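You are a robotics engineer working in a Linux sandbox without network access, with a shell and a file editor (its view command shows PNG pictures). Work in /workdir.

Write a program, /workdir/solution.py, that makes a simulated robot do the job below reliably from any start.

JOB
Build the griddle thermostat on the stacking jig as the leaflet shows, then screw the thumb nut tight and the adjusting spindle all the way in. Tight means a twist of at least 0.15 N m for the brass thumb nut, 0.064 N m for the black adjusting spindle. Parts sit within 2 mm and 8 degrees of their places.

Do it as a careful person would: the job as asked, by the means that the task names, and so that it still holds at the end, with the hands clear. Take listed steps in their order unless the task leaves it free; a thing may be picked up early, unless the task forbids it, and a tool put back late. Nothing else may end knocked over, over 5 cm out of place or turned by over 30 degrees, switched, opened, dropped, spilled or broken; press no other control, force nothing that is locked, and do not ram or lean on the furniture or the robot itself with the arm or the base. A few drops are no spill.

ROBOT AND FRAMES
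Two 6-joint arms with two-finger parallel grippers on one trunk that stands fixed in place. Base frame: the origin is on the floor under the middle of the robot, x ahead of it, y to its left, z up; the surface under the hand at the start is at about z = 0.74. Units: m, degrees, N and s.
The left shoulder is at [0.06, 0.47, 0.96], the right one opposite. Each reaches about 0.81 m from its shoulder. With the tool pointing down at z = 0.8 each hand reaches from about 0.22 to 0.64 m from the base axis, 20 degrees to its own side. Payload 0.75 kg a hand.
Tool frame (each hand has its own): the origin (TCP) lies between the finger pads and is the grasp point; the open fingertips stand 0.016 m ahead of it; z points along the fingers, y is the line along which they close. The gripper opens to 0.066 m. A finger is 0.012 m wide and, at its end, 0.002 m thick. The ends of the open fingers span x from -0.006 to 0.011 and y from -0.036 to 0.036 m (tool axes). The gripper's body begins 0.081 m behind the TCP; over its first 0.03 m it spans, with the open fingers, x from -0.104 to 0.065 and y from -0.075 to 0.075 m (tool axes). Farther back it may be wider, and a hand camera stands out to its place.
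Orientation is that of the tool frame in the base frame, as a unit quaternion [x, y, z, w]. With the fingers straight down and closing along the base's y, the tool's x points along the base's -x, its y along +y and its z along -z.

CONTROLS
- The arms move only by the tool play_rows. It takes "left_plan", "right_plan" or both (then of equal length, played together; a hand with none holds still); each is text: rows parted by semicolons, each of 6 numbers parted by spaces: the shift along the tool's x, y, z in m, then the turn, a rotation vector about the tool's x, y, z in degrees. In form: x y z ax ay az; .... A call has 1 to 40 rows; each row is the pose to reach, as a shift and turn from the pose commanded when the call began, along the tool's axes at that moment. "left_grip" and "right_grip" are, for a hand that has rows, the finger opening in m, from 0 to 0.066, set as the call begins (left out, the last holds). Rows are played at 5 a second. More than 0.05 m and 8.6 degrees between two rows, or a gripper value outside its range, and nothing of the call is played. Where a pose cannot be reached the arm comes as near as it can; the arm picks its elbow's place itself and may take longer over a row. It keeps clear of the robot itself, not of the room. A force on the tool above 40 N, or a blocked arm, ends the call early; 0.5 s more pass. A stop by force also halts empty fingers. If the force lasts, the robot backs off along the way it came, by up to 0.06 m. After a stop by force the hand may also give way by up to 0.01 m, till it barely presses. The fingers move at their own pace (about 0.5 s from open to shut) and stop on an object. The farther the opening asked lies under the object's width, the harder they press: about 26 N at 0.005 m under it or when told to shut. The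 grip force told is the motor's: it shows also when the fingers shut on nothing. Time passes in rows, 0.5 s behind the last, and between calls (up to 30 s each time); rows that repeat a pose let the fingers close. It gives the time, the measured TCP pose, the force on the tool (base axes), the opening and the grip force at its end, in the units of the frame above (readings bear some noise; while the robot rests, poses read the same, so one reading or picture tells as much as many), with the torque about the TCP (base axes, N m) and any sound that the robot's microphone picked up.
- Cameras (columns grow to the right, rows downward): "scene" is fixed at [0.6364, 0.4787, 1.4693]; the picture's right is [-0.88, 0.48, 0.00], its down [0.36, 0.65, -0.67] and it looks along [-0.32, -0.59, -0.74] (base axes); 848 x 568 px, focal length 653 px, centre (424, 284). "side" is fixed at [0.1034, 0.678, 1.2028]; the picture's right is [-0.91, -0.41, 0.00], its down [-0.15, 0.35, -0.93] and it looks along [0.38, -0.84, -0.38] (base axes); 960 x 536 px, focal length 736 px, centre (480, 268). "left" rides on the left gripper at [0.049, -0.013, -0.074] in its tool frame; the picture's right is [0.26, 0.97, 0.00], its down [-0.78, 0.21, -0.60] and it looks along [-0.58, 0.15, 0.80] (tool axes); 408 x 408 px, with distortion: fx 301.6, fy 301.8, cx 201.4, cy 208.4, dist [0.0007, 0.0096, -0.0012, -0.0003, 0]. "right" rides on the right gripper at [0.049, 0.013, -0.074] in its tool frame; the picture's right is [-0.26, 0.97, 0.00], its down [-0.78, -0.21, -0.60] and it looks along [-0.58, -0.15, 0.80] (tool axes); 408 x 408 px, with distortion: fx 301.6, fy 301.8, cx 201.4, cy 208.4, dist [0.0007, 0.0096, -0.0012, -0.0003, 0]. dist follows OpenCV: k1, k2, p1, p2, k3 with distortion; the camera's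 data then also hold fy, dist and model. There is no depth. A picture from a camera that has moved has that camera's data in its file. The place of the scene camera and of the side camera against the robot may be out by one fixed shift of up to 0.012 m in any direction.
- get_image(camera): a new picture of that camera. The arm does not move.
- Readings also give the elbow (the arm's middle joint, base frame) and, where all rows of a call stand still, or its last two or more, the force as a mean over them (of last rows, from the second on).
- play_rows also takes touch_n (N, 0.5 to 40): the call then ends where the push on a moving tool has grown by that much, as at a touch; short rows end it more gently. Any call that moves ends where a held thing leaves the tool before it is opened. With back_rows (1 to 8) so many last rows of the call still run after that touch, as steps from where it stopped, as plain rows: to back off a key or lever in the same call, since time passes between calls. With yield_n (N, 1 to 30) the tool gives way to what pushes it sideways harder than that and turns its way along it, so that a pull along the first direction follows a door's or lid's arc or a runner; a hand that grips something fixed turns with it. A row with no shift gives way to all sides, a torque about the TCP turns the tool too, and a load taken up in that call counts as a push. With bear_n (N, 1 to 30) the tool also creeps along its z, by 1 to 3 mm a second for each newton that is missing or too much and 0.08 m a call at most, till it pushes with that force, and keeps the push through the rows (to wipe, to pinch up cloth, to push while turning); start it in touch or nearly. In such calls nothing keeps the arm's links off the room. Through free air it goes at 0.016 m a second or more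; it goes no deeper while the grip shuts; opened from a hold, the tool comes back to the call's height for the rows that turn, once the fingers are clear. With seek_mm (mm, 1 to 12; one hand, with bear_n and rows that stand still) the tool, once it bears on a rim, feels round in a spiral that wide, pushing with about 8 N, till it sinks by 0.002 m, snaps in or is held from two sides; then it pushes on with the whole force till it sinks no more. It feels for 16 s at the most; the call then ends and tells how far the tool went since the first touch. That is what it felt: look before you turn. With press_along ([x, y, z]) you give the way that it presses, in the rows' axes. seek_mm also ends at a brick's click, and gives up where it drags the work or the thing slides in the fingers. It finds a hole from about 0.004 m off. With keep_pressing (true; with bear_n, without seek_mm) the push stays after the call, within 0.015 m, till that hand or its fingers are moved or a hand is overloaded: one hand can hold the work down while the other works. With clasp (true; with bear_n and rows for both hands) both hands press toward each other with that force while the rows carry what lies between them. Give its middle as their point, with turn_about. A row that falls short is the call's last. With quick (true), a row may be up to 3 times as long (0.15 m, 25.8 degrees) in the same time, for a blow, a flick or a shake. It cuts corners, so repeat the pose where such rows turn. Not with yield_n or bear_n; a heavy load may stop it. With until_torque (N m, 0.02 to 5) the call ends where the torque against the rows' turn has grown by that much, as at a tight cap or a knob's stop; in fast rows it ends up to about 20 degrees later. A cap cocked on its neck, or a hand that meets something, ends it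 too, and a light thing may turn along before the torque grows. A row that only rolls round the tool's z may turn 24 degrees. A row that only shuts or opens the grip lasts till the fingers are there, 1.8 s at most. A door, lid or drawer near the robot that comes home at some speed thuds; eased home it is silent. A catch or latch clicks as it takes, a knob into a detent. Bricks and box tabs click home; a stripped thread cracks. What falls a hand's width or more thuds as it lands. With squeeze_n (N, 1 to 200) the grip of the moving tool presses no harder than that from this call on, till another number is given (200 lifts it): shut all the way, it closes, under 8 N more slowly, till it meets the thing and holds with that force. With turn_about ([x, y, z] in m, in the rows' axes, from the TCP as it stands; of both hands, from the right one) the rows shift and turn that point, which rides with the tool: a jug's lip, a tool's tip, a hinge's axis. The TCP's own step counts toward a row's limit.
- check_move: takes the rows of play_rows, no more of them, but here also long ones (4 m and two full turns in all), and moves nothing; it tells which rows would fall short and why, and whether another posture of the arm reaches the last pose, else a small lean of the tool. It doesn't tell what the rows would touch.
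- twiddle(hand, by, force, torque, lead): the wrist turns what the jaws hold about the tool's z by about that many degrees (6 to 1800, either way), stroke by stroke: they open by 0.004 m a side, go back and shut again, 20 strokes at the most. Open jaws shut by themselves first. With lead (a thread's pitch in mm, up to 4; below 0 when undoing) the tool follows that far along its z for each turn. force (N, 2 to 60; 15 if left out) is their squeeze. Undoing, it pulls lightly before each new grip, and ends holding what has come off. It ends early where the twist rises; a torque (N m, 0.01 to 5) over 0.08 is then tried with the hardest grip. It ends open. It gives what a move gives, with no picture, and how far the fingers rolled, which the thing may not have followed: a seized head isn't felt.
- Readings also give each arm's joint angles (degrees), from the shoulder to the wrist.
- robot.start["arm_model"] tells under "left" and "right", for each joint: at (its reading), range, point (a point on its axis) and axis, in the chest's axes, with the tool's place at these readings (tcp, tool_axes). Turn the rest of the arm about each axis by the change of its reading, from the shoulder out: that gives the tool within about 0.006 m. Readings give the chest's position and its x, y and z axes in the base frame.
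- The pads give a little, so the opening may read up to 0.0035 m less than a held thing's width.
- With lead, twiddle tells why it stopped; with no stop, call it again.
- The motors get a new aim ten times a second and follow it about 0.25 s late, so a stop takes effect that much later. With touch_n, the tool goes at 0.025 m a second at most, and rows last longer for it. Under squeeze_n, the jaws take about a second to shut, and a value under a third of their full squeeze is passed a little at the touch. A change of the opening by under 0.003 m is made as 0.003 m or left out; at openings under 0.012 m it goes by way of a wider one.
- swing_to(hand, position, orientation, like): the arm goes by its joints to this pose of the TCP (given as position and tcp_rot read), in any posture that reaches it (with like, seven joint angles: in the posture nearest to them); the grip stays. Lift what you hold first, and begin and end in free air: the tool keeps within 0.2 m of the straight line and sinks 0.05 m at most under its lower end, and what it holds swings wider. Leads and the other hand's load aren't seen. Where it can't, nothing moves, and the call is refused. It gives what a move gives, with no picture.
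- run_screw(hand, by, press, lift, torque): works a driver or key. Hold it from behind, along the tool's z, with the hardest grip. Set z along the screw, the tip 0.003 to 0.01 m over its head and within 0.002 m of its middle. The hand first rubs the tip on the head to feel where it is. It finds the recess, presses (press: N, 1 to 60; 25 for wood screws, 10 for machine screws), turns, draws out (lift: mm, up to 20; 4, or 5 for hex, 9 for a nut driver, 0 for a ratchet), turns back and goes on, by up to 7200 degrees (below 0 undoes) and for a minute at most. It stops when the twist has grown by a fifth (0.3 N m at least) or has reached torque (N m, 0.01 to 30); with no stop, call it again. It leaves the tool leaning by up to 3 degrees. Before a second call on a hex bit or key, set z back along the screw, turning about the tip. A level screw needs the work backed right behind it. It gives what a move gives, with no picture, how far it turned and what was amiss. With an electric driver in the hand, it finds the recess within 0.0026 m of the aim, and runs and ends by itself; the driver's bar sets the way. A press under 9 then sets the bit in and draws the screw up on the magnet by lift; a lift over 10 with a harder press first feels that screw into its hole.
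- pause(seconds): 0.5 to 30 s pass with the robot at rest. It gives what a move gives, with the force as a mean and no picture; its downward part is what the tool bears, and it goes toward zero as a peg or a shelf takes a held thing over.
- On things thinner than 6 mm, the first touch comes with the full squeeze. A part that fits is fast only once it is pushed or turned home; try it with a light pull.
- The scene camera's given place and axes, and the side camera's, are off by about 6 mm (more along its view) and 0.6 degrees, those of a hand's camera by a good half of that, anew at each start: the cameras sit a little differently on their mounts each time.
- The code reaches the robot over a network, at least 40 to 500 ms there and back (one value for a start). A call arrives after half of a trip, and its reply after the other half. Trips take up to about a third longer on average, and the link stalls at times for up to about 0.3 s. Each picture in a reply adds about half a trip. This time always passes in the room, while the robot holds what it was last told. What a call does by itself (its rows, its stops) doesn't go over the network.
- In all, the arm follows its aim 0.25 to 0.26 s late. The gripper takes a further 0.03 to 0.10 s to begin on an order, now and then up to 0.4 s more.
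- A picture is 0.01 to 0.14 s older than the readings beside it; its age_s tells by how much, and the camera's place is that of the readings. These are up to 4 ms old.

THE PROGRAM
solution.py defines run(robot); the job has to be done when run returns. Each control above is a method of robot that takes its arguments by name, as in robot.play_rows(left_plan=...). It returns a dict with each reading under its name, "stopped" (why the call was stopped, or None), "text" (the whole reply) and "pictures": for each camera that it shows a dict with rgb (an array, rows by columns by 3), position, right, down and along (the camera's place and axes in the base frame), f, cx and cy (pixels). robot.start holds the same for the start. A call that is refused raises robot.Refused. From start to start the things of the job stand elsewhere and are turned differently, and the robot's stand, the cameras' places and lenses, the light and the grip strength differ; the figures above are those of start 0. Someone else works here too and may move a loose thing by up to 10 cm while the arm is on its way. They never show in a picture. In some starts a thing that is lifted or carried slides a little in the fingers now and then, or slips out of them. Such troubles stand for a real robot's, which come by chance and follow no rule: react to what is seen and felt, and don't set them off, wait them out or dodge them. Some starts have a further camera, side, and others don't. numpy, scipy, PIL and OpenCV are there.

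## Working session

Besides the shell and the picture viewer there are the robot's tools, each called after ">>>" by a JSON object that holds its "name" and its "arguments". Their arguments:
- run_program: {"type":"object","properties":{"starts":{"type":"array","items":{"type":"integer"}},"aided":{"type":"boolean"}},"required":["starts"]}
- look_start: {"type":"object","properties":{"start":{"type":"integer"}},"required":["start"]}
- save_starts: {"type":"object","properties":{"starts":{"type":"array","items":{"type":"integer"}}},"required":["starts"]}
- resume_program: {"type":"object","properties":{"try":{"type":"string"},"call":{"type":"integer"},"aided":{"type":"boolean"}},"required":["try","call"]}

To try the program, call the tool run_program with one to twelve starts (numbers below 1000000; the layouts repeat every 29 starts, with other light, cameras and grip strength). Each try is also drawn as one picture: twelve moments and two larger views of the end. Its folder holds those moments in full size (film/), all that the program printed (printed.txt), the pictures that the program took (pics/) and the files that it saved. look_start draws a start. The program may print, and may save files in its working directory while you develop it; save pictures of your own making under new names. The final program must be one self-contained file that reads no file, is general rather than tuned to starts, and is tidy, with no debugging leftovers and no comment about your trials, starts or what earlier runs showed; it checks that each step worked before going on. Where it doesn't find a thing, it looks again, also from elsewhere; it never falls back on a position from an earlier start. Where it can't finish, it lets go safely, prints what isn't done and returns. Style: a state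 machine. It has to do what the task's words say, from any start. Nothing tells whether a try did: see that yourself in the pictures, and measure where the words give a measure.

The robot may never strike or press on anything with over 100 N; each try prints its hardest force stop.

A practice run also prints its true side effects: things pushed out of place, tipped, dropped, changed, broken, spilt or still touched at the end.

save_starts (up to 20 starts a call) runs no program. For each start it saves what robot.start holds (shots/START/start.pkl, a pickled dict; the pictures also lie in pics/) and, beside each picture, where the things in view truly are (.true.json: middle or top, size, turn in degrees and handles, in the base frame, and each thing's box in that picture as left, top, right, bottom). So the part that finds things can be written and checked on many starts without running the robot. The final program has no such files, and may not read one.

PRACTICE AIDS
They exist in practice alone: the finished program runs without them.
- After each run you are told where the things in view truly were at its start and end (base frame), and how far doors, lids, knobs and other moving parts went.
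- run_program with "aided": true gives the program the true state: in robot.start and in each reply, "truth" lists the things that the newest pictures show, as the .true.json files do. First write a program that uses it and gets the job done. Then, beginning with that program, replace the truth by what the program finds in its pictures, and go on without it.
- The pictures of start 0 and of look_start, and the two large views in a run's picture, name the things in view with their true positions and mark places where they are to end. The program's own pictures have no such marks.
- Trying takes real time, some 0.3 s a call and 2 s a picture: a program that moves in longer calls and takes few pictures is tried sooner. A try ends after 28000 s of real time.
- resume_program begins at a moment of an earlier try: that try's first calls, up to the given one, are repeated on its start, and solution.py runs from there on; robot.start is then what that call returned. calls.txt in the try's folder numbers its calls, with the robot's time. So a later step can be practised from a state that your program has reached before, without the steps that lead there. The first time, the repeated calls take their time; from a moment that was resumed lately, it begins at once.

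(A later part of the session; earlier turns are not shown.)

```bash
cd /workdir && cat src/j_job.py
```

```text
# ---------------------------------------------------------------- the job

class Step:
    """One step of the leaflet. In mm on the jig: the part's seat, the mouth it must find, and the highest thing under it."""

    def __init__(self, kind, seat, mouth, top=44, along=0, lead=0):
        self.kind, self.seat, self.mouth, self.top = kind, seat * MM, mouth * MM, top * MM
        self.along, self.lead = along * MM, np.array([lead * MM, 0, 0])


class Thread:
    """How a part is screwed: its height when home and the fingertips' height on it (mm), squeeze (N) and twist (N m)."""

    def __init__(self, home, hold, squeeze, twist):
        self.home, self.hold, self.squeeze, self.twist, self.pitch = home * MM, hold, squeeze, twist, MM


STEPS = (Step('bracket', 0, 5.6, 25.5, lead=-22), Step('bimetal', 2.5, 44), Step('tube', 3.7, 44),
         Step('ring', 3.7, 29.7), Step('brass', 11.7, 29.7), Step('ring', 12.8, 29.7), Step('copper', 20.8, 29.7),
         Step('ring', 21.9, 29.7), Step('bridge', 30.1, 44), Step('nut', 38.6, 44),
         Step('spindle', 31, 41.7, 41.7, along=44))
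THREADS = {'nut': Thread(32.6, 5.5, 28, 0.2), 'spindle': Thread(24.6, 28, 13, 0.1)}


class Job:
    """The state machine. Each state is a method that gives the next state."""

    def __init__(self, robot):
        self.bench, self.refused = Bench(robot), robot.Refused
        self.belief, self.things, self.arms = self.bench.belief, self.bench.things, self.bench.arms
        self.steps, self.visits, self.shunned = list(STEPS), {}, []
        self.part = self.carry = self.arm = None

    def run(self):
        state = self.start
        while state:
            key = len(self.steps), state.__name__
            self.visits[key] = self.visits.get(key, 0) + 1
            if self.visits[key] > PATIENCE.get(state.__name__, 10):
                state = self.give_up
            try:
                state = self.enter(state)
            except (Stuck, self.refused) as trouble:
                print('%s: %s' % (state.__name__, trouble))
                state = None if state == self.give_up else self.recover

    def enter(self, state):
        return state()

    # What the states go by.

    def loose(self):
        return [t for t in self.things if not t.fixed]

    def step_of(self, part):
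        return next(s for s in self.steps if s.kind == part.kind)

    def seat(self, step, height=None):
        """The pose of a step's part on the stack, on its seat or at another height."""
        jig = self.bench.known('jig')[0].T
        brackets = [t.T for t in self.bench.known('bracket') if t.fixed]
        base = brackets[0] if brackets else jig
        guides = apply(jig, [0.026, 0, 0]) - base[:3, 3]
        yaw = np.arctan2(guides[1], guides[0]) if step.kind in STRIPS[:3] else yaw_of(base)
        T = pose([*base[:2, 3], jig[2, 3]], rot_z(yaw)) @ pose([step.along, 0, step.seat if height is None else height])
        if step.kind == 'spindle':
            for bridge in (t for t in self.bench.known('bridge') if t.fixed):
                T[:2, 3] = apply(bridge.T, [step.along, 0, 0])[:2]
        return T

    def tool_for(self, height):
        """The tool's pose that brings the held part to this height over the jig, turned as planned."""
        spin = pose(self.spin[:3, 3] * [1, 1, 0] + UP * self.spin[2, 3] * (self.spin[2, 2] < 0), self.spin[:3, :3])
        return self.seat(self.steps[0], height) @ spin @ inv(self.part.own)

    def gripping(self):
        return self.arm.opening > self.width - min(5 * MM, self.width / 2) or self.width < 3 * MM

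    def watch(self):
        if not self.gripping() or self.bench.watch(self.part) < 0.25:
            raise Stuck('the %s is not in the hand as it should be' % self.part.kind)

    def take_hold(self, arm, width):
        """Shuts the jaws on the part, which they draw to their middle."""
        self.arm, self.width, self.misses = arm, width, 0
        arm.jaws(0, squeeze_n=200)
        own = inv(arm.tool) @ self.part.T
        own[1, 3] -= apply(own @ self.grip.T, TIP)[1] - TIP[1]
        self.belief.put(self.part, own, spread_of((1, 0.5, 1), (3, 4, 2)), holder=arm)

    def let_go(self, T, sigma, on=None):
        self.arm.jaws(self.width + RELEASE_PLAY)
        self.belief.put(self.part, T, sigma, on=on)
        self.bench.rise(self.arm)

    def close_in(self, arm, goal, away):
        """Brings the open hand to a pose that goes with the part's, looking on the way. False if it does not show."""
        for distance in (0.04, 0.014):
            arm.glide(shifted(goal(), away * distance))
            if self.bench.look(arm).get(self.part, 0) < 0.35:
                return False
        arm.glide(shifted(goal(), away * 0.004), 0.004)
        for _ in range(3):
            arm.glide(shifted(goal(), away * -0.0003), 0.002)
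            miss = gap(arm.tool, goal())[:3]
            if norm(cross(miss, away)) < 1.2 * MM and -1.5 * MM < miss @ away < 0.7 * MM:
                break
        return True

    # The states.

    def start(self):
        for arm in self.arms:
            arm.anchor()
        return self.survey_fixtures

    def survey_fixtures(self):
        """Finds the jig, the holders and the leaflet, and learns from them how far the arms' readings are off."""
        bench = self.bench
        for thing in list(self.things):
            self.belief.drop(thing)
        self.shots = bench.sweep()
        if not bench.find_jig(self.shots):
            return self.survey_fixtures
        bench.calibrate(self.shots, afresh=True)
        bench.find(['leaflet'], self.shots, -1)
        bench.seek(['tray', 'rack'], self.shots, 0.35, 2)
        bench.gauge_stretch()
        bench.calibrate(self.shots, afresh=True)
        return self.survey_parts

    def survey_parts(self):
        bench = self.bench
        for part in self.loose():
            self.belief.drop(part)
        shots, self.shots = self.shots, []
        if not shots:
            shots = bench.sweep()
            bench.calibrate(shots)
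        for holder in bench.known('tray') + bench.known('rack'):
            more = [shot for view in ((5, 0), (25, 45)) for shot in bench.shoot(holder.T[:3, 3], 0.21, *view)]
            bench.calibrate(more)
            shots += more
        bench.seek([s.kind for s in self.steps], shots, 0.5, 5)
        bench.calibrate(shots, afresh=len(self.steps) == len(STEPS))
        return self.choose

    def choose(self):
        """Picks the part to move next: one that lies on the jig, or else the next step's."""
        if not self.steps:
            return self.finish
        jig, loose = self.bench.known('jig')[0], self.loose()
        wanted = [t for t in loose if t.kind == self.steps[0].kind]
        on_jig = [t for t in loose if jig.shape.solids[0].depth(apply(inv(jig.T), t.shape.P @ t.T[:3, :3].T + t.T[:3, 3])
                                                                * [1, 1, 0]).min() < 3 * MM
                  and apply(t.T, t.shape.hull)[:, 2].max() > jig.T[2, 3] + MM and t.kind not in ('tube',)]
        if not wanted:
            return self.survey_parts

        def crowding(part):
            return norm(apply(part.T, part.shape.P[::8])[:, None] - cloud_of(
                [t for t in self.things if t is not part], part.T[:3, 3], 1)[::3]).min()

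        self.part = (on_jig or [max(wanted, key=crowding)])[0]
        return self.locate

    def locate(self):
        self.part = self.bench.find_again(self.part)
        return self.plan if self.part else self.survey_parts

    def plan(self):
        step = self.step_of(self.part)
        self.carry = plan_carry(self.arms, self.part, self.seat(step), self.things, step is self.steps[0], self.shunned)
        return self.pick if self.carry else self.locate

    def pick(self):
        arm, part, self.grip = self.carry.arm, self.part, self.carry.grip
        self.arm = arm
        if part.kind in ROUND:
            self.belief.put(part, self.carry.start, spread_of((1, 1, 0.15), 0.2) if abs(part.T[2, 2]) > 0.999
                            else spread_of(1, 2))
        self.belief.loosen(part, spread_of((1.5, 1.5, 0), (0, 0, 2 * (abs(part.T[2, 2]) < 0.999 or part.kind not in ROUND))))
        self.bench.travel(arm, self.bench.over(arm, shifted(part.T @ self.grip.T, 0.04 * UP)), self.grip.width + PICK_PLAY)
        if not self.close_in(arm, lambda: part.T @ self.grip.T, UP):
            return self.locate
        self.shunned.append(self.grip)
        self.take_hold(arm, self.grip.width)
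        if self.gripping():
            arm.glide(shifted(arm.tool, 0.03 * UP), 0.006)
        self.watch()
        self.shunned.pop()
        return self.hand_over if self.carry.route == 'hand' else self.route

    def hand_over(self):
        """Passes the part to the other hand, which takes it from its upper side."""
        giver, taker, part, width = self.arm, self.bench.other(self.arm), self.part, self.width
        self.grip, air = plan_handover(taker, part, width, self.seat(self.step_of(part)), self.things)
        if self.grip is None:
            return self.route
        self.bench.travel(giver, air @ inv(part.own))
        self.watch()
        self.bench.swing(taker, part.T @ self.grip.T @ pose([0, 0, -0.07]), self.grip.width + PICK_PLAY)
        self.bench.look(taker)
        if not self.close_in(taker, lambda: part.T @ self.grip.T, -taker.tool[:3, 2]):
            taker.glide(taker.tool @ pose([0, 0, -0.06]))
            return self.hand_over
        self.take_hold(taker, self.grip.width)
        giver.jaws(width + PICK_PLAY)
        giver.glide(giver.tool @ pose([0, 0, -0.07]))
        self.bench.park(giver)
        self.watch()
        return self.route

    def route(self):
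        """Decides, from how the part lies in the hand, whether it can go on the stack or must be laid down."""
        step = self.step_of(self.part)
        direct = step is self.steps[0] and self.misses < 2
        self.carry = plan_placing(self.arms, self.part, self.width, self.seat(step), self.things, direct)
        if self.carry is None:
            return self.give_up
        self.spin = inv(self.seat(step)) @ self.carry.to
        return self.thread if self.carry.route == 'goal' else self.lay_down

    def lay_down(self):
        arm, part, place = self.arm, self.part, self.carry.to
        self.bench.travel(arm, self.bench.over(arm, place @ inv(part.own)))
        self.watch()
        for height in (12, 4, -1):
            arm.glide(shifted(place, UP * height * MM) @ inv(part.own), 0.004)
        self.let_go(shifted(place, (part.T[:3, 3] - place[:3, 3]) * [1, 1, 0]), spread_of((1, 1, 0.3), (0.5, 0.5, 2)))
        return self.choose

    def thread(self):
        """Brings the part over the stack and feels it onto the stud, the tube, the pin or into the boss."""
        arm, part, step = self.arm, self.part, self.steps[0]
        self.bench.travel(arm, self.bench.over(arm, self.tool_for(step.top + 0.025)))
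        for height in (0.025, 0.008):
            arm.glide(self.tool_for(step.top + height))
            self.watch()
        for attempt in range(9):
            arm.glide(self.tool_for(step.mouth + 0.003 + 0.002 * (part.kind == 'bracket')), 0.004)
            self.watch()
            aside = 0.5 * MM * (attempt > 2) * rot_z(attempt * 2.4)[:, 0]
            if self.dip(apply(self.seat(step, step.mouth), step.lead) + aside):
                return self.lower
        return self.back_off

    def back_off(self):
        """Lifts the part off the stack after a try that failed."""
        self.misses += 1
        self.bench.rise(self.arm)
        return self.route

    def dip(self, mouth):
        """Lines the part up by the finest joints and lowers it by the shoulder alone. True if it went past the mouth."""
        arm, part = self.arm, self.part
        lead = self.steps[0].lead + (2 * part.shape.centre if self.spin[2, 2] < 0 else 0)
        for trims_left in range(5, -1, -1):
            point = apply(part.T, lead)
            J = arm.effect(point)[:3, :6]
            third = max((2, 3, 4), key=lambda k: abs(np.linalg.det(J[:, [0, 1, k]])) * (0.2 if k == 2 else 1))
            J = J[:, [0, 1, third]]
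            turn = np.linalg.solve(J, mouth - point)
            miss, height = (np.abs(turn) * norm(J.T))[::2], point[2] - mouth[2]
            if not trims_left or miss.max() < 0.45 * MM and height > 0.3 * MM:
                break
            q = arm.q.copy()
            q[[0, third]] += turn[::2] * (miss > 0.3 * MM)
            height += J[2, ::2] @ turn[::2]
            if height < 0.8 * MM:
                q[1] += (2.5 * MM - height) / J[2, 1]
            arm.follow([q])
        q = arm.q.copy()
        q[1] -= (height + 4.5 * MM) / J[2, 1]
        arm.follow(np.linspace(arm.q, q, 5)[1:], rest=False)
        return apply(part.T, lead)[2] < mouth[2] - 1.7 * MM

    def height_of_part(self):
        return apply(self.part.T, self.part.shape.centre)[2] - self.part.shape.centre[2] - self.bench.known('jig')[0].T[2, 3]

    def lower(self):
        """Takes the part down to its seat, rocking it where it hangs, and lets go of it there."""
        arm, part, step = self.arm, self.part, self.steps[0]
        spare = self.spin[2, 3] - (2 * part.shape.centre[2] if self.spin[2, 2] < 0 else 0)
        target = step.seat + spare
        self.watch()
        for height in np.arange(step.mouth - 0.014, target + 0.003, -0.012):
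            arm.glide(self.tool_for(height), 0.003, rest=False)
        for attempt in range(4):
            for yaw in (1.2, -1.2) * (attempt > 0):
                T = turned_about(self.tool_for(target - 0.002), self.seat(step)[:3, 3], rot_z(yaw * attempt * DEG))
                arm.glide(T, 0.003, rest=False)
            arm.glide(self.tool_for(target - 0.001), 0.003, rest=False)
            self.belief.loosen(part, spread_of(0.3, 1.5))
            self.watch()
            if self.height_of_part() < target + 1.5 * MM:
                break
        else:
            return self.back_off
        brackets = [t for t in self.bench.known('bracket') if t.fixed]
        round_part = part.kind in ROUND
        self.let_go(self.seat(step), spread_of((0.3, 0.3, 0.5), (0.5, 0.5, 0.01 if round_part else 1.5)),
                    (brackets or self.bench.known('jig'))[0])
        for bracket in brackets:
            self.belief.loosen(bracket, spread_of((0.3, 0.3, 0), (0, 0, 0.5)))
        return self.check

    def check(self):
        """Looks whether the part sits where it should."""
        part, step = self.part, self.steps[0]
        self.belief.loosen(part, spread_of((0.3, 0.3, 1.5), (2, 2, 0)))
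        match = self.bench.look(self.arm).get(part, 0)
        for shot in self.bench.shoot(self.seat(step)[:3, 3], 0.15, 40, 30, arms=[self.arm]):
            match = max(match, self.belief.observe(shot.view, shot.arm).get(part, 0))
        print('CHECK', part.kind, 'match %.2f' % match, gap(part.T, self.seat(step)) / spread_of(1, 1))
        part.fixed = True
        if part.kind in THREADS:
            return self.screw
        self.steps.pop(0)
        return self.choose

    def screw(self):
        """Brings the open hand round the nut or the spindle, at the start of its arc."""
        part, thread = self.part, THREADS[self.part.kind]
        self.strokes = Strokes(self.arms, part.kind, self.seat(self.steps[0], thread.home), thread.hold,
                               [t for t in self.things if t is not part])
        self.arm = arm = self.strokes.arm
        self.turns, self.heights, self.stops = 0.0, [], []
        self.bench.travel(arm, self.bench.over(arm, shifted(self.along_arc()[0], 0.04 * UP)), self.strokes.opening)
        return self.stroke if self.close_in(arm, lambda: self.along_arc()[0], UP) else self.check

    def along_arc(self, sink=0.0):
        return self.strokes.tools(self.seat(self.steps[0], self.height_of_part() - sink)[:3, 3])

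    def stroke(self):
        """Turns the part by one arc or till it resists with its full twist, and goes back with open jaws."""
        arm, part, thread = self.arm, self.part, THREADS[self.part.kind]
        feel = {'until_torque': thread.twist} if len(self.stops) < 2 else {}
        try:
            arm.follow(arm.path_through(self.along_arc(0.002)[1:]), 0, wait=6, rest=False, squeeze_n=thread.squeeze, **feel)
            self.stops = self.stops * (not feel)
        except Stuck as stop:
            if 'torque' in str(stop) and self.height_of_part() < thread.home + 1.2 * MM:
                self.stops.append(self.turns)
        tools = self.along_arc()
        here = np.abs(arm.joints_for(tools) - arm.q).sum(1).argmin()
        arm.follow(arm.path_through(tools[here::-1]), self.strokes.opening, wait=4, rest=False)
        turns = (self.strokes.arc[0] - self.strokes.arc[here]) / (2 * np.pi)
        self.turns += turns
        part.own = shifted(part.own, -UP * np.clip(self.height_of_part() - thread.home, 0, turns * thread.pitch))
        self.belief.loosen(part, spread_of((0.05, 0.05, 0.4), (0.2, 0.2, 0)))
        return self.judge

    def judge(self):
        """Looks how far down the part is. It is tight when it is home, resists, and no longer follows the fingers."""
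        thread = THREADS[self.part.kind]
        if self.bench.look(self.arm).get(self.part, 0) < 0.3:
            self.bench.rise(self.arm)
            return self.check
        height = self.height_of_part()
        self.heights.append((self.turns, height))
        idle = self.turns - max([0] + [turns for turns, was in self.heights if was > height + 0.5 * MM])
        if idle < 2.5 and not (len(self.stops) == 2 and self.turns > self.stops[1] + 0.55):
            return self.stroke
        self.bench.rise(self.arm)
        if height > thread.home + 1.5 * MM:
            return self.check
        self.steps.pop(0)
        return self.choose

    def recover(self):
        """After a move that went wrong: goes on with the part if it is still held, or else looks for it."""
        part = self.part
        if part and part.holder:
            if self.gripping() and self.bench.watch(part) > 0.25:
                self.bench.rise(self.arm)
                return self.route
            self.let_go(part.T, spread_of(3, 10))
        for arm in self.arms:
            self.bench.rise(arm)
        return self.choose if self.bench.known('jig') else self.survey_fixtures

    def give_up(self):
        print('Not done:', ', '.join(step.kind for step in self.steps))
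        return self.finish

    def finish(self):
        for arm in self.arms:
            self.bench.park(arm)
        return None


PATIENCE = {'survey_fixtures': 3, 'survey_parts': 4, 'stroke': 120, 'judge': 120}


def run(robot):
    Job(robot).run()
```

```bash
cd /workdir && cat src/f_arm.py
```

```text
# ---------------------------------------------------------------- the arms

UPPER_ARM, FOREARM, HAND, ELBOW_SET = 0.30588, 0.3, 0.19975, 11.31 * DEG
LOW = np.array([-175, -104, 18, -175, -105, -175]) * DEG
HIGH = np.array([175, 70, 178, 175, 126, 175]) * DEG
EASY_LOW = np.array([-175, -104, 18, -175, 8, -175]) * DEG
FULL_OPEN = 0.066
STRETCHED = 42 * DEG


class Stuck(Exception):
    """A move could not be made as it was planned."""


def fading(shift, out, bend):
    """Toward full stretch, the offset of an arm's base fades from its readings. Gives the change, and the elbow's turn."""
    full = np.sum(out * shift, -1) / (FOREARM * np.sin(bend / 2)) + 1e-9
    turn = np.clip(full, -8 * DEG, 8 * DEG)
    return (turn / full - 1)[..., None] * shift - out * (turn ** 2 * FOREARM / 4)[..., None], turn


def elbow_cosine(wrist):
    return (norm(wrist) ** 2 - UPPER_ARM ** 2 - FOREARM ** 2) / (2 * UPPER_ARM * FOREARM)


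class Arm:
    """One arm: its readings, what is known of their errors, and moves that allow for sag and friction."""

    JOINT_DOUBT = np.array([1.5, 1.5, 2, 3, 3, 3]) * DEG
    LOCAL_DOUBT = spread_of(0.4, 0.1)
    DOUBT = np.r_[JOINT_DOUBT, spread_of(8, 0.5), spread_of(3.5, 0.5), LOCAL_DOUBT]

    def __init__(self, robot, name):
        self.robot, self.name = robot, name
        self.side = s = 1 if name == 'left' else -1
        self.shoulder = np.array([0.06, 0.47 * s, 0.96])
        axes = np.array([[0.256 * s, 0.9667, 0], [-0.7756, 0.2052 * s, -0.597], [-0.577, 0.153 * s, 0.802]])
        u, _, vt = np.linalg.svd(axes.T)
        self.mount = pose([0.0486, -0.013 * s, -0.0738], u @ vt)
        self.offset, self.base, self.local = np.zeros(6), pose(self.shoulder), np.zeros(6)
        self.shift, self.stretch_doubt = np.zeros(3), spread_of(0.3, 0.01)
        self.belief, self.q = None, None
        self.read(robot.start)
        self.aim = self.q.copy()

    # The geometry.

    def chain(self, q):
        """The joints' places and axes and the tool's pose, from the shoulder."""
        s = self.side
        A = rot_z(-s * q[0])
        elbow = A @ rot_y(q[1] + ELBOW_SET)[:, 2] * UPPER_ARM
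        B = A @ rot_y(q[1] + q[2])
        wrist = elbow + B[:, 2] * FOREARM
        C = B @ rot_z(-s * q[3])
        R = C @ rot_y(q[4]) @ rot_z(-s * q[5])
        return (np.array([0 * UP, 0 * UP, elbow, elbow, wrist, wrist]),
                np.array([-s * UP, A[:, 1], A[:, 1], -s * B[:, 2], C[:, 1], -s * R[:, 2]]),
                pose(wrist + R[:, 2] * HAND, R))

    def stretch(self, q):
        """The direction from the shoulder to the wrist, and the elbow's bend."""
        return unit(self.chain(q + self.offset)[0][4]), q[2] + self.offset[2] - ELBOW_SET

    def tool_at(self, q):
        faded = fading(self.shift, *self.stretch(q))[0]
        return nudged(self.base @ shifted(self.chain(q + self.offset)[2], faded), self.local)

    def joints_for(self, T):
        """The readings at which the tool truly has this pose, or these poses; not a number out of reach."""
        back = inv(self.base)
        R = back[:3, :3] @ rot_exp(-self.local[3:]) @ T[..., :3, :3]
        wrist = apply(back, T[..., :3, 3] - self.local[:3]) - R[..., 2] * HAND
        true_bend, faded, turn = np.arccos(np.minimum(elbow_cosine(wrist + self.shift), 1)), 0, 8 * DEG
        for _ in range(3):
            faded, turn = fading(self.shift, unit(wrist), np.maximum(true_bend + turn, DEG))
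        wrist = wrist - faded
        c = np.where(true_bend > 0, elbow_cosine(wrist), 1)
        turn, bend = np.arctan2(wrist[..., 1], wrist[..., 0]), np.arccos(np.where(np.abs(c) < 1, c, np.nan))
        lift = (np.arctan2(norm(wrist[..., :2]), wrist[..., 2])
                - np.arctan2(FOREARM * np.sin(bend), UPPER_ARM + FOREARM * c))
        across = np.stack([-np.sin(turn), np.cos(turn), 0 * turn], -1)
        along = cross(across, UP) * np.sin(lift + bend)[..., None] + UP * np.cos(lift + bend)[..., None]
        M = np.stack([cross(across, along), across, along], -2) @ R
        s = -self.side
        q = np.stack([s * turn, lift - ELBOW_SET, bend + ELBOW_SET, s * np.arctan2(M[..., 1, 2], M[..., 0, 2]),
                      np.arccos(np.clip(M[..., 2, 2], -1, 1)), s * np.arctan2(M[..., 2, 1], -M[..., 2, 0])], -1)
        return wrap(q - self.offset)

    def ease(self, T):
        """How far, in degrees, the arm stays from its limits and from a straight wrist at these poses."""
        q = self.joints_for(T)
        return np.nan_to_num((np.minimum(q - EASY_LOW, HIGH - q) * [1, 3, 0.65, 1, 1, 1]).min(-1) / DEG, nan=-90)

    def finger_pose(self, side):
        return self.tool @ pose([0, side * self.opening / 2, 0])

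    @property
    def camera(self):
        return self.tool @ self.mount

    # The unknowns, as the belief handles them.

    def state(self):
        return self.offset, self.base, self.mount, self.local

    def set(self, state, d):
        self.offset, self.base = state[0] + d[:6], nudged(state[1], d[6:12])
        self.mount, self.local = nudged(state[2], d[12:18]), state[3] + d[18:]
        self.tool = self.tool_at(self.q)

    def effect(self, point):
        places, axes, _ = self.chain(self.q + self.offset)
        axes = axes @ self.base[:3, :3].T
        joints = np.c_[cross(axes, point - apply(self.base, places)), axes].T
        return np.c_[joints, lever(point - self.base[:3, 3]), np.zeros((6, 6)), lever(point - self.tool[:3, 3])]

    def camera_effect(self, point, size):
        A = np.zeros((6, size))
        A[:, self.at] = self.effect(point)
        A[:, self.at[12:18]] = lever(point - self.camera[:3, 3]) @ both(self.tool[:3, :3])
        return A

    # Readings and moves.

    def read(self, reply):
        """Takes the joint angles, refined by the finer reading of the tool's pose."""
        q = np.delete(reply[self.name + '_joint angles'], 2) * DEG
        told = pose(reply[self.name + '_position'] - self.shoulder,
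                    Rotation.from_quat(reply[self.name + '_tcp_rot']).as_matrix())
        places, axes, T = self.chain(q)
        weight = 1 / spread_of(0.03, 0.04)
        J = np.c_[cross(axes, T[:3, 3] - places), axes].T * weight[:, None]
        q = q + np.linalg.solve(J.T @ J + np.eye(6) / (0.04 * DEG) ** 2, J.T @ (gap(told, T) * weight))
        if self.belief:
            was, now = np.maximum(STRETCHED - np.array([self.q[2], q[2]]), 0) / DEG
            keep = np.exp(-norm(q - self.q) / (40 * DEG) - abs(now - was) / 40)
            self.local = self.local * keep
            self.belief.fade(self.at[18:], keep, self.LOCAL_DOUBT + now * self.stretch_doubt)
        self.q, self.tool, self.reply = q, self.tool_at(q), reply
        self.opening = reply[self.name + '_opening']

    def give(self, q):
        """For each joint: the aim's lead that bears the arm's weight, and the lead that friction takes."""
        places, axes, T = self.chain(q)
        elbow, wrist = places[2], places[4]
        masses = ((0.8, elbow * 0.7, 2), (0.7, elbow + (wrist - elbow) * 0.6, 4), (0.75, apply(T, [0, 0, -0.115]), 6))
        load = sum(np.sum(axes * cross(at - places, -9.81 * m * UP), 1) * (np.arange(6) < n) for m, at, n in masses)
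        sag = -load * np.array([0, 0.17, 0.16, 0.55, 0.55, 0])
        friction = np.array([0.25, 0.15, 0.15, 0.12, 0.12, 0.35]) + np.abs(load) * np.array([0, 0.087, 0.09, 0, 0, 0])
        return sag * DEG, friction * DEG

    def told(self, q):
        return shifted(self.chain(q)[2], self.shoulder)

    def anchor(self):
        """Makes the commanded pose known again, without moving."""
        self.aim = np.clip(self.q + self.give(self.q)[0], LOW + 0.01, HIGH - 0.01)
        T = self.told(self.aim)
        self.read(self.robot.swing_to(hand=self.name, position=T[:3, 3].tolist(),
                                      orientation=Rotation.from_matrix(T[:3, :3]).as_quat().tolist(),
                                      like=np.insert(self.aim / DEG, 2, 0).tolist()))

    def play(self, aims, grip=None, **options):
        """Plays joint aims as rows."""
        steps = [self.aim]
        for aim in np.clip(aims, LOW + 0.005, HIGH - 0.005):
            d = gap(self.told(aim), self.told(steps[-1]))
            n = int(max(norm(d[:3]) / 0.045, norm(d[3:]) / (8 * DEG))) + 1
            steps += list(np.linspace(steps[-1], aim, n + 1)[1:])
        if grip is not None:
            options[self.name + '_grip'] = float(np.clip(grip, 0, FULL_OPEN))
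        for k in range(1, len(steps), 40):
            back = inv(self.told(self.aim))
            rows = [back @ self.told(q) for q in steps[k:k + 40]]
            plan = ';'.join(' '.join('%.6f' % v for v in np.r_[T[:3, 3], rot_log(T[:3, :3]) / DEG]) for T in rows)
            self.read(self.robot.play_rows(**{self.name + '_plan': plan}, **options))
            self.aim, stopped = steps[k:k + 40][-1], self.reply['stopped']
            if stopped:
                self.anchor()
                raise Stuck(stopped)

    def follow(self, path, grip=None, wait=0, rest=True, **options):
        """Takes the joints along a path, after some rows of waiting. With rest, they are left so as not to creep."""
        aims, last = [self.aim] * wait, self.q
        for q in path:
            sag, friction = self.give(q)
            aims.append(q + sag + friction * np.clip((q - last) / (0.04 * DEG), -1, 1))
            last = q
        aims += [aims[-1]] * 2
        if rest and last[2] > 38 * DEG:
            aims.append(last + sag)
        self.play(aims, grip, **options)

    def path_through(self, tools):
        path = self.joints_for(np.array(tools))
        if not np.abs(np.diff(np.r_[[self.q], path], axis=0)).max() < 50 * DEG:
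            raise Stuck('out of reach')
        return path

    def glide(self, T, step=0.008, **options):
        """Takes the tool along a straight line."""
        d = gap(T, self.tool)
        n = int(max(norm(d[:3]) / step, norm(d[3:]) / (5 * DEG))) + 1
        self.follow(self.path_through([nudged(self.tool, d * k / n) for k in range(1, n + 1)]), **options)

    def jaws(self, opening, **options):
        self.play([self.aim] * 4, opening, **options)

    def view(self):
        view = View(self.robot.get_image(camera=self.name)['pictures'][self.name])
        view.T = self.camera
        return view
```

```bash
cd /workdir && cat src/a_base.py src/b_shape.py src/d_things.py
```

```text
import itertools

import cv2
import numpy as np
from scipy.optimize import least_squares
from scipy.spatial import ConvexHull
from scipy.spatial.transform import Rotation

MM = 0.001
DEG = np.pi / 180
UP = np.array([0.0, 0.0, 1.0])
TABLE_Z = 0.74
PLATFORM_X, PLATFORM_Z = 0.18, 0.833


# ---------------------------------------------------------------- poses

def rot_x(a):
    c, s = np.cos(a), np.sin(a)
    return np.array([[1, 0, 0], [0, c, -s], [0, s, c]])


def rot_y(a):
    c, s = np.cos(a), np.sin(a)
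    return np.array([[c, 0, s], [0, 1, 0], [-s, 0, c]])


def rot_z(a):
    c, s = np.cos(a), np.sin(a)
    return np.array([[c, -s, 0], [s, c, 0], [0, 0, 1]])


def rot_exp(w):
    return cv2.Rodrigues(np.array(w, float))[0]


def rot_log(R):
    return Rotation.from_matrix(R).as_rotvec()


def cross(a, b):
    a, b = np.asarray(a), np.asarray(b)
    return np.stack([a[..., 1] * b[..., 2] - a[..., 2] * b[..., 1],
                     a[..., 2] * b[..., 0] - a[..., 0] * b[..., 2],
                     a[..., 0] * b[..., 1] - a[..., 1] * b[..., 0]], -1)


def norm(v):
    return np.sqrt(np.sum(np.square(v), -1))


def unit(v):
    return v / (norm(v)[..., None] + 1e-12)


def wrap(a):
    return (a + np.pi) % (2 * np.pi) - np.pi


def pose(p=(0, 0, 0), R=np.eye(3)):
    T = np.eye(4)
    T[:3, :3], T[:3, 3] = R, p
    return T


def inv(T):
    return pose(-T[:3, :3].T @ T[:3, 3], T[:3, :3].T)


def apply(T, P):
    return np.asarray(P) @ T[:3, :3].T + T[:3, 3]


def spread_over(poses, P):
    """The points as they lie at each of several poses."""
    return np.asarray(P) @ poses[..., :3, :3].swapaxes(-1, -2) + poses[..., None, :3, 3]


def shifted(T, d):
    return pose(T[:3, 3] + d, T[:3, :3])


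def nudged(T, d):
    """T shifted by d[:3] and turned about its own origin by d[3:], in the outer frame's axes."""
    return pose(T[:3, 3] + d[:3], rot_exp(d[3:]) @ T[:3, :3])


def gap(A, B):
    """The nudge that takes pose B to pose A."""
    return np.r_[A[:3, 3] - B[:3, 3], rot_log(A[:3, :3] @ B[:3, :3].T)]


def turned_about(T, centre, R):
    return pose(centre + R @ (T[:3, 3] - centre), R @ T[:3, :3])


def nudged_about(T, centre, d):
    return shifted(turned_about(T, centre, rot_exp(d[3:])), d[:3])


def yaw_of(T):
    return np.arctan2(T[1, 0], T[0, 0])


def tilt_of(T):
    return np.arccos(np.clip(T[2, 2], -1, 1))


def skew(v):
    return np.array([[0, -v[2], v[1]], [v[2], 0, -v[0]], [-v[1], v[0], 0]])
# ---------------------------------------------------------------- solid shapes

class Block:
    """A box, given by its spans in mm. With other spans for its top, it tapers."""

    def __init__(self, x, y, z, stuff, top=None):
        spans = ((x, y), top or (x, y))
        self.corner = np.array([[[[spans[k][0][i], spans[k][1][j], z[k]] for k in (0, 1)]
                                 for j in (0, 1)] for i in (0, 1)]) * MM
        self.stuff, self.rim = stuff, self.corner.reshape(-1, 3)
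        self.sides = [np.take(self.corner, end, axis) for axis in range(3) for end in (0, 1)]
        N = unit(np.array([cross(f[1, 1] - f[0, 0], f[0, 1] - f[1, 0]) for f in self.sides]) / MM ** 2)
        middles = np.array([f.mean((0, 1)) for f in self.sides])
        self.N = N * np.sign(np.sum(N * (middles - middles.mean(0)), 1))[:, None]
        self.d = np.sum(self.N * middles, 1)

    def depth(self, P):
        """How far points lie outside (negative inside)."""
        d = P @ self.N.T - self.d
        d = np.maximum(d[..., ::2], d[..., 1::2])
        return norm(np.maximum(d, 0)) + np.minimum(d.max(-1), 0)

    def span(self, P, D):
        """Where the rays P + t D enter and leave."""
        rate = D @ self.N.T
        t = (self.d - P @ self.N.T) / np.where(np.abs(rate) < 1e-9, 1e-9, rate)
        return np.where(rate <= -1e-9, t, -9).max(-1), np.where(rate > -1e-9, t, 9).min(-1)

    def edges(self, step):
        """Per edge: points, and the normals of the two faces that meet there."""
        for (i, j), a, b in itertools.product(((0, 1), (0, 2), (1, 2)), (0, 1), (0, 1)):
            start, end = np.take(self.sides[2 * i + a], b, j - 1)
            n = int(norm(end - start) / step + 0.63)
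            P = start + (end - start) * (np.arange(n)[:, None] + 0.5) / max(n, 1)
            yield P, np.tile(self.N[2 * i + a], (n, 1)), np.tile(self.N[2 * j + b], (n, 1))

    def faces(self, step):
        for f, N in zip(self.sides, self.N):
            n, m = (int(norm(d).max() / step + 0.99) for d in (f[1] - f[0], f[:, 1] - f[:, 0]))
            u, v = ((np.arange(k)[:, None] + 0.5) / k for k in (n, m))
            rows = f[0] + (f[1] - f[0]) * u[:, None]
            P = (rows[:, :1] + (rows[:, 1:] - rows[:, :1]) * v).reshape(-1, 3)
            yield P, np.tile(N, (len(P), 1))


class Rod:
    """An upright cylinder or blunt cone, given in mm. As a bore it is cut out of a shape."""

    def __init__(self, d, z, stuff=None, at=(0, 0)):
        self.r0, self.r1 = np.broadcast_to(d, 2) * MM / 2
        self.z0, self.z1 = np.array(z) * MM
        self.at = np.array(at) * MM
        self.stuff = stuff
        self.rim = np.r_[self.circle(self.r0, self.z0, self.r0 / 2)[0], self.circle(self.r1, self.z1, self.r1 / 2)[0]]

    def radius(self, z):
        return self.r0 + (self.r1 - self.r0) * np.clip((z - self.z0) / (self.z1 - self.z0), 0, 1)

    def depth(self, P):
        z = P[..., 2]
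        a, b = norm(P[..., :2] - self.at) - self.radius(z), np.maximum(self.z0 - z, z - self.z1)
        return np.hypot(np.maximum(a, 0), np.maximum(b, 0)) + np.minimum(np.maximum(a, b), 0)

    def span(self, P, D, radius=None):
        r = radius or min(self.r0, self.r1) * 0.7 + max(self.r0, self.r1) * 0.3
        x, y = P[:, 0] - self.at[0], P[:, 1] - self.at[1]
        a = D[:, 0] ** 2 + D[:, 1] ** 2 + 1e-12
        b = x * D[:, 0] + y * D[:, 1]
        root = np.sqrt(np.maximum(b * b - a * (x * x + y * y - r * r), 0))
        dz = np.where(np.abs(D[:, 2]) < 1e-9, 1e-9, D[:, 2])
        t0, t1 = (self.z0 - P[:, 2]) / dz, (self.z1 - P[:, 2]) / dz
        return np.maximum((-b - root) / a, np.minimum(t0, t1)), np.minimum((-b + root) / a, np.maximum(t0, t1))

    def circle(self, r, z, step):
        n = max(6, int(2 * np.pi * r / step + 0.63))
        a = (np.arange(n) + 0.5) * 2 * np.pi / n
        out = np.stack([np.cos(a), np.sin(a), 0 * a], 1)
        return np.r_[self.at, z] + out * r, out

    def edges(self, step):
        for r, z, s in ((self.r0, self.z0, -1), (self.r1, self.z1, 1)):
            P, out = self.circle(r, z, step)
            yield P, out, np.tile(s * UP, (len(P), 1))

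    def levels(self, step):
        n = int((self.z1 - self.z0) / step + 0.63)
        return self.z0 + (self.z1 - self.z0) * (np.arange(n) + 0.5) / max(n, 1)

    def faces(self, step):
        for z in self.levels(step):
            yield self.circle(self.radius(z), z, step)
        for r, z, s in ((self.r0, self.z0, -1), (self.r1, self.z1, 1)):
            for ring in np.arange(r - min(step, r) * 0.55, 0, -step * 0.8):
                P = self.circle(ring, z, step)[0]
                yield P, np.tile(s * UP, (len(P), 1))


class Shape:
    """Blocks and rods less bores, with sample points on the edges and faces."""

    def __init__(self, solids, bores=(), marks=(), step=1.3):
        self.solids, self.bores, self.step = solids, bores, step * MM
        found = [self._edge(*e, s.stuff, 1) for s in solids for e in s.edges(self.step)]
        found += [self._edge(*e, None, -1) for b in bores for e in b.edges(self.step)]
        for mark in marks:
            P, out = mark.circle(mark.r1, mark.z1, self.step)
            found.append((P, cross(UP, out), out, np.tile(UP, (len(P), 1)), np.ones(len(P))))
        self.P, self.T, self.N1, self.N2, self.W = (np.concatenate(c) for c in zip(*found))
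        self.flanks = [(s.at, z, s.radius(z), (s.r1 - s.r0) / (s.z1 - s.z0))
                       for s in solids if isinstance(s, Rod) for z in s.levels(self.step)]
        self.flanks = [np.array(c) for c in zip(*self.flanks)]
        skin = [(P, N, np.full(len(P), s.stuff)) for s in solids for P, N in s.faces(1.6 * self.step)]
        P, N, stuff = (np.concatenate(c) for c in zip(*skin))
        keep = (self.depth(P + 0.2 * MM * N) > 0) & (self.depth(P - 0.2 * MM * N) < 0)
        for mark in marks:
            keep &= mark.depth(P) > MM
        self.skin, self.skin_normal, self.skin_stuff = P[keep], N[keep], stuff[keep]
        self.hull = self.P[ConvexHull(self.P).vertices]
        self.centre = (self.P.min(0) + self.P.max(0)) / 2
        self.reach = norm(self.P - self.centre).max()

    def _edge(self, P, A, B, stuff, side):
        """Keeps the samples of a primitive's edge that are an edge of the whole shape."""
        A = A * side
        filled = sum(self.depth(P + 0.12 * MM * (i * A + j * B)) < 0 for i in (-1, 1) for j in (-1, 1))
        keep = (filled == 1) | (filled == 3)
        weight = np.where(filled == 1, 1.0, 0.25)
        B = np.where((filled == 3)[:, None], -B, B)
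        return P[keep], unit(cross(A, B))[keep], A[keep], B[keep], weight[keep]

    def depth(self, P, bored=True):
        d = np.min([s.depth(P) for s in self.solids], 0)
        for b in self.bores if bored else ():
            d = np.maximum(d, -b.depth(P))
        return d

    def hides(self, P, eye):
        """Which of the points are hidden from the eye by this shape, all in its own frame."""
        D = unit(eye - P)
        hidden = np.zeros(len(P), bool)
        near = np.flatnonzero(norm(cross(self.centre - P, D)) < self.reach)
        if len(near):
            P, D = P[near], D[near]
            holes = [b.span(P, D, max(b.r0, b.r1)) for b in self.bores]
            for s in self.solids:
                a, b = s.span(P, D)
                a = np.maximum(a, 0)
                hit = b - a > 0.25 * MM
                for c, d in holes:
                    hit &= (c > a + 0.25 * MM) | (d < b - 0.25 * MM)
                hidden[near] |= hit
        return hidden

    def outline(self, eye, up):
        """Edge samples as seen from the eye: points, tangents, weights and outward directions."""
        D = unit(eye - self.P)
        a, b = np.sum(D * self.N1, 1), np.sum(D * self.N2, 1)
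        P, T, out = self.P, self.T, (self.N1 + self.N2) * ((a > 0) != (b > 0))[:, None]
        W = self.W * np.where(np.minimum(self.N1 @ up, self.N2 @ up) < -0.8, 0.12, 1)
        keep = (a > 0) | (b > 0)
        if self.flanks:
            at, z, r, slope = self.flanks
            to_eye = eye[:2] - at
            c = (r + slope * (eye[2] - z)) / (norm(to_eye) + 1e-9)
            for s in (-1, 1):
                ang = np.arctan2(to_eye[:, 1], to_eye[:, 0]) + s * np.arccos(np.clip(c, -1, 1))
                radial = np.c_[np.cos(ang), np.sin(ang), 0 * ang]
                Q = np.c_[at, z] + radial * r[:, None]
                P, T = np.r_[P, Q], np.r_[T, unit(UP + radial * slope[:, None])]
                W, out = np.r_[W, np.ones(len(Q))], np.r_[out, radial]
                keep = np.r_[keep, np.abs(c) < 0.95]
        return P, T, W, out, keep
# ---------------------------------------------------------------- the parts and fixtures (mm)

STEEL, BRASS, COPPER, WHITE, BROWN, BLACK, CREAM, BLUED, TABLE = range(9)


def screws(x0, x1, y, z):
    return [Rod(7.4, (z - 1, z + 0.1), at=(x, side * (y - 7))) for x in (x0 + 7, x1 - 7) for side in (-1, 1)]


def pin(d, height, cone, at):
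    return [Rod(d, (0, height), STEEL, at), Rod((d, 2), (height, height + cone), STEEL, at)]


def strip(x0, x1, thick, stuff):
    return [Block((x0, x1), (-8, 8), (0, thick), stuff), Rod(20, (0, thick), stuff)]


def spring(tail, contact, stuff):
    return Shape(strip(0, 50, 1.1, stuff) + [Block((tail, 0), (-5, 5), (0, 1.1), stuff),
                                             Block((tail, tail + 1.1), (-5, 5), (1.1, 11), stuff),
                                             Rod(7, contact, STEEL, (44, 0))], [Rod(12.4, (0, 1.1))])


def finger(side):
    def y(*span):
        return sorted(0.4 + side * v for v in span)
    return Shape([Block((-22.6, 19.5), y(6, 26.5), (-40, 16), BLACK, top=((-1.5, 8.3), y(0, 1.5)))], step=1.5)


def finger_root(side):
    return Shape([Block((-24, 27), sorted((side * 9, side * 70)), (-70, -42), BLACK,
                        top=((-24, 25), sorted((side * 6, side * 70))))], step=12)


SHAPES = {
    'jig': Shape([Block((-46, 78), (-29, 29), (-14, 0), STEEL)] + pin(5, 5.6, 2, (-22, 0))
                 + pin(6, 22.5, 3, (26, -11.6)) + pin(6, 22.5, 3, (26, 11.6)), marks=screws(-46, 78, 29, 0), step=2),
    'rack': Shape([Block((-62, 62), (-68, 68), (0, 8), CREAM), Block((-27, -21), (-54, 54), (8, 17), CREAM),
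                   Block((11, 17), (-54, 54), (8, 17), CREAM)], marks=screws(-62, 62, 68, 8), step=2.5),
    'tray': Shape([Block((-70, 70), (-50, 50), (0, 8), CREAM), Block((-21, -15), (-40, -12), (8, 17), CREAM),
                   Block((25, 31), (-40, -12), (8, 17), CREAM), Rod(5.2, (8, 16), CREAM, (-38, 22)),
                   Rod(14, (8, 30), CREAM, (32, 22))], [Rod(7, (8, 30), at=(32, 22))],
                  marks=screws(-70, 70, 50, 8), step=2.5),
    'leaflet': Shape([Block((-210, 210), (-96, 96), (0, 265), WHITE, top=((-210, 210), (50, 54)))], step=12),
    'platform': Shape([Block((-200, 180), (-640, 640), (770, 833), BLACK)], step=40),
    'bracket': Shape(strip(-30, 62, 2.5, STEEL) + [Rod(6, (2.5, 43), STEEL), Rod((6, 4.4), (43, 44), STEEL),
                                                   Block((59.5, 62), (-12, 12), (0, 30.1), STEEL),
                                                   Block((59.5, 62), (-12, -8.6), (30.1, 35), STEEL),
                                                   Block((59.5, 62), (8.6, 12), (30.1, 35), STEEL)],
                     [Rod(5.6, (0, 2.5), at=(-22, 0))]),
    'bimetal': Shape(strip(0, 50, 1.2, BLUED) + [Rod(7, (1.2, 9), WHITE, (44, 0))], [Rod(6.4, (0, 1.2))]),
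    'brass': spring(-35, (1.1, 4.8), BRASS),
    'copper': spring(-26, (-3.8, 0), COPPER),
    'bridge': Shape(strip(0, 66, 2.4, STEEL) + [Rod(14.6, (2.4, 11.6), BRASS, (44, 0))],
                    [Rod(6.7, (0, 2.4)), Rod(6, (0, 11.6), at=(44, 0))]),
    'tube': Shape([Rod(11.8, (0, 26), BROWN)], [Rod(6.4, (0, 26))]),
    'ring': Shape([Rod(22, (0, 8), WHITE)], [Rod(12.3, (0, 8))]),
    'nut': Shape([Rod(13, (0, 3), BRASS), Rod(23.6, (3, 13), BRASS)], [Rod(6.9, (0, 13))]),
    'spindle': Shape([Rod(4.8, (0, 5), WHITE), Rod(5.2, (5, 18), STEEL), Rod(11, (18, 24), STEEL),
                      Rod(25, (24, 36), BLACK)]),
}
FIXTURES, STRIPS = ('jig', 'rack', 'tray'), ('bimetal', 'brass', 'copper', 'bridge')
ROUND, TWO_ENDED = ('tube', 'ring', 'nut', 'spindle'), ('tube', 'ring')
FINGERS = {side: (finger(side), finger_root(side)) for side in (-1, 1)}


def resting(kind, pitch, roll=0):
    R = rot_y(pitch * DEG) @ rot_x(roll * DEG)
    return pose([0, 0, TABLE_Z - (SHAPES[kind].P @ R[2]).min()], R)


RESTS = {kind: [resting(kind, *np.atleast_1d(turn)) for turn in turns] for kind, turns in {
    'jig': (0,), 'rack': (0,), 'tray': (0,), 'leaflet': (0,), 'bracket': (0, (-2, 90), (-2, -90)),
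    'bimetal': (0, 188.8), 'brass': (0, 175.6), 'copper': (-3.3, 172.5), 'bridge': (0, 191.1, (2, 98), (2, -98)),
    'tube': (0, 90), 'ring': (0, 90), 'nut': (0, 180, 90), 'spindle': (67, 180)}.items()}


def rest_like(kind, T):
    """The pose of rest on the table that is most nearly the same way up as T."""
    if kind in ROUND:
        up = abs(T[2, 2]) if kind in TWO_ENDED else T[2, 2]
        return min(RESTS[kind], key=lambda R: abs(np.arccos(np.clip(up, -1, 1)) - tilt_of(R)))
    return max(RESTS[kind], key=lambda R: R[2, :3] @ T[2, :3])
```

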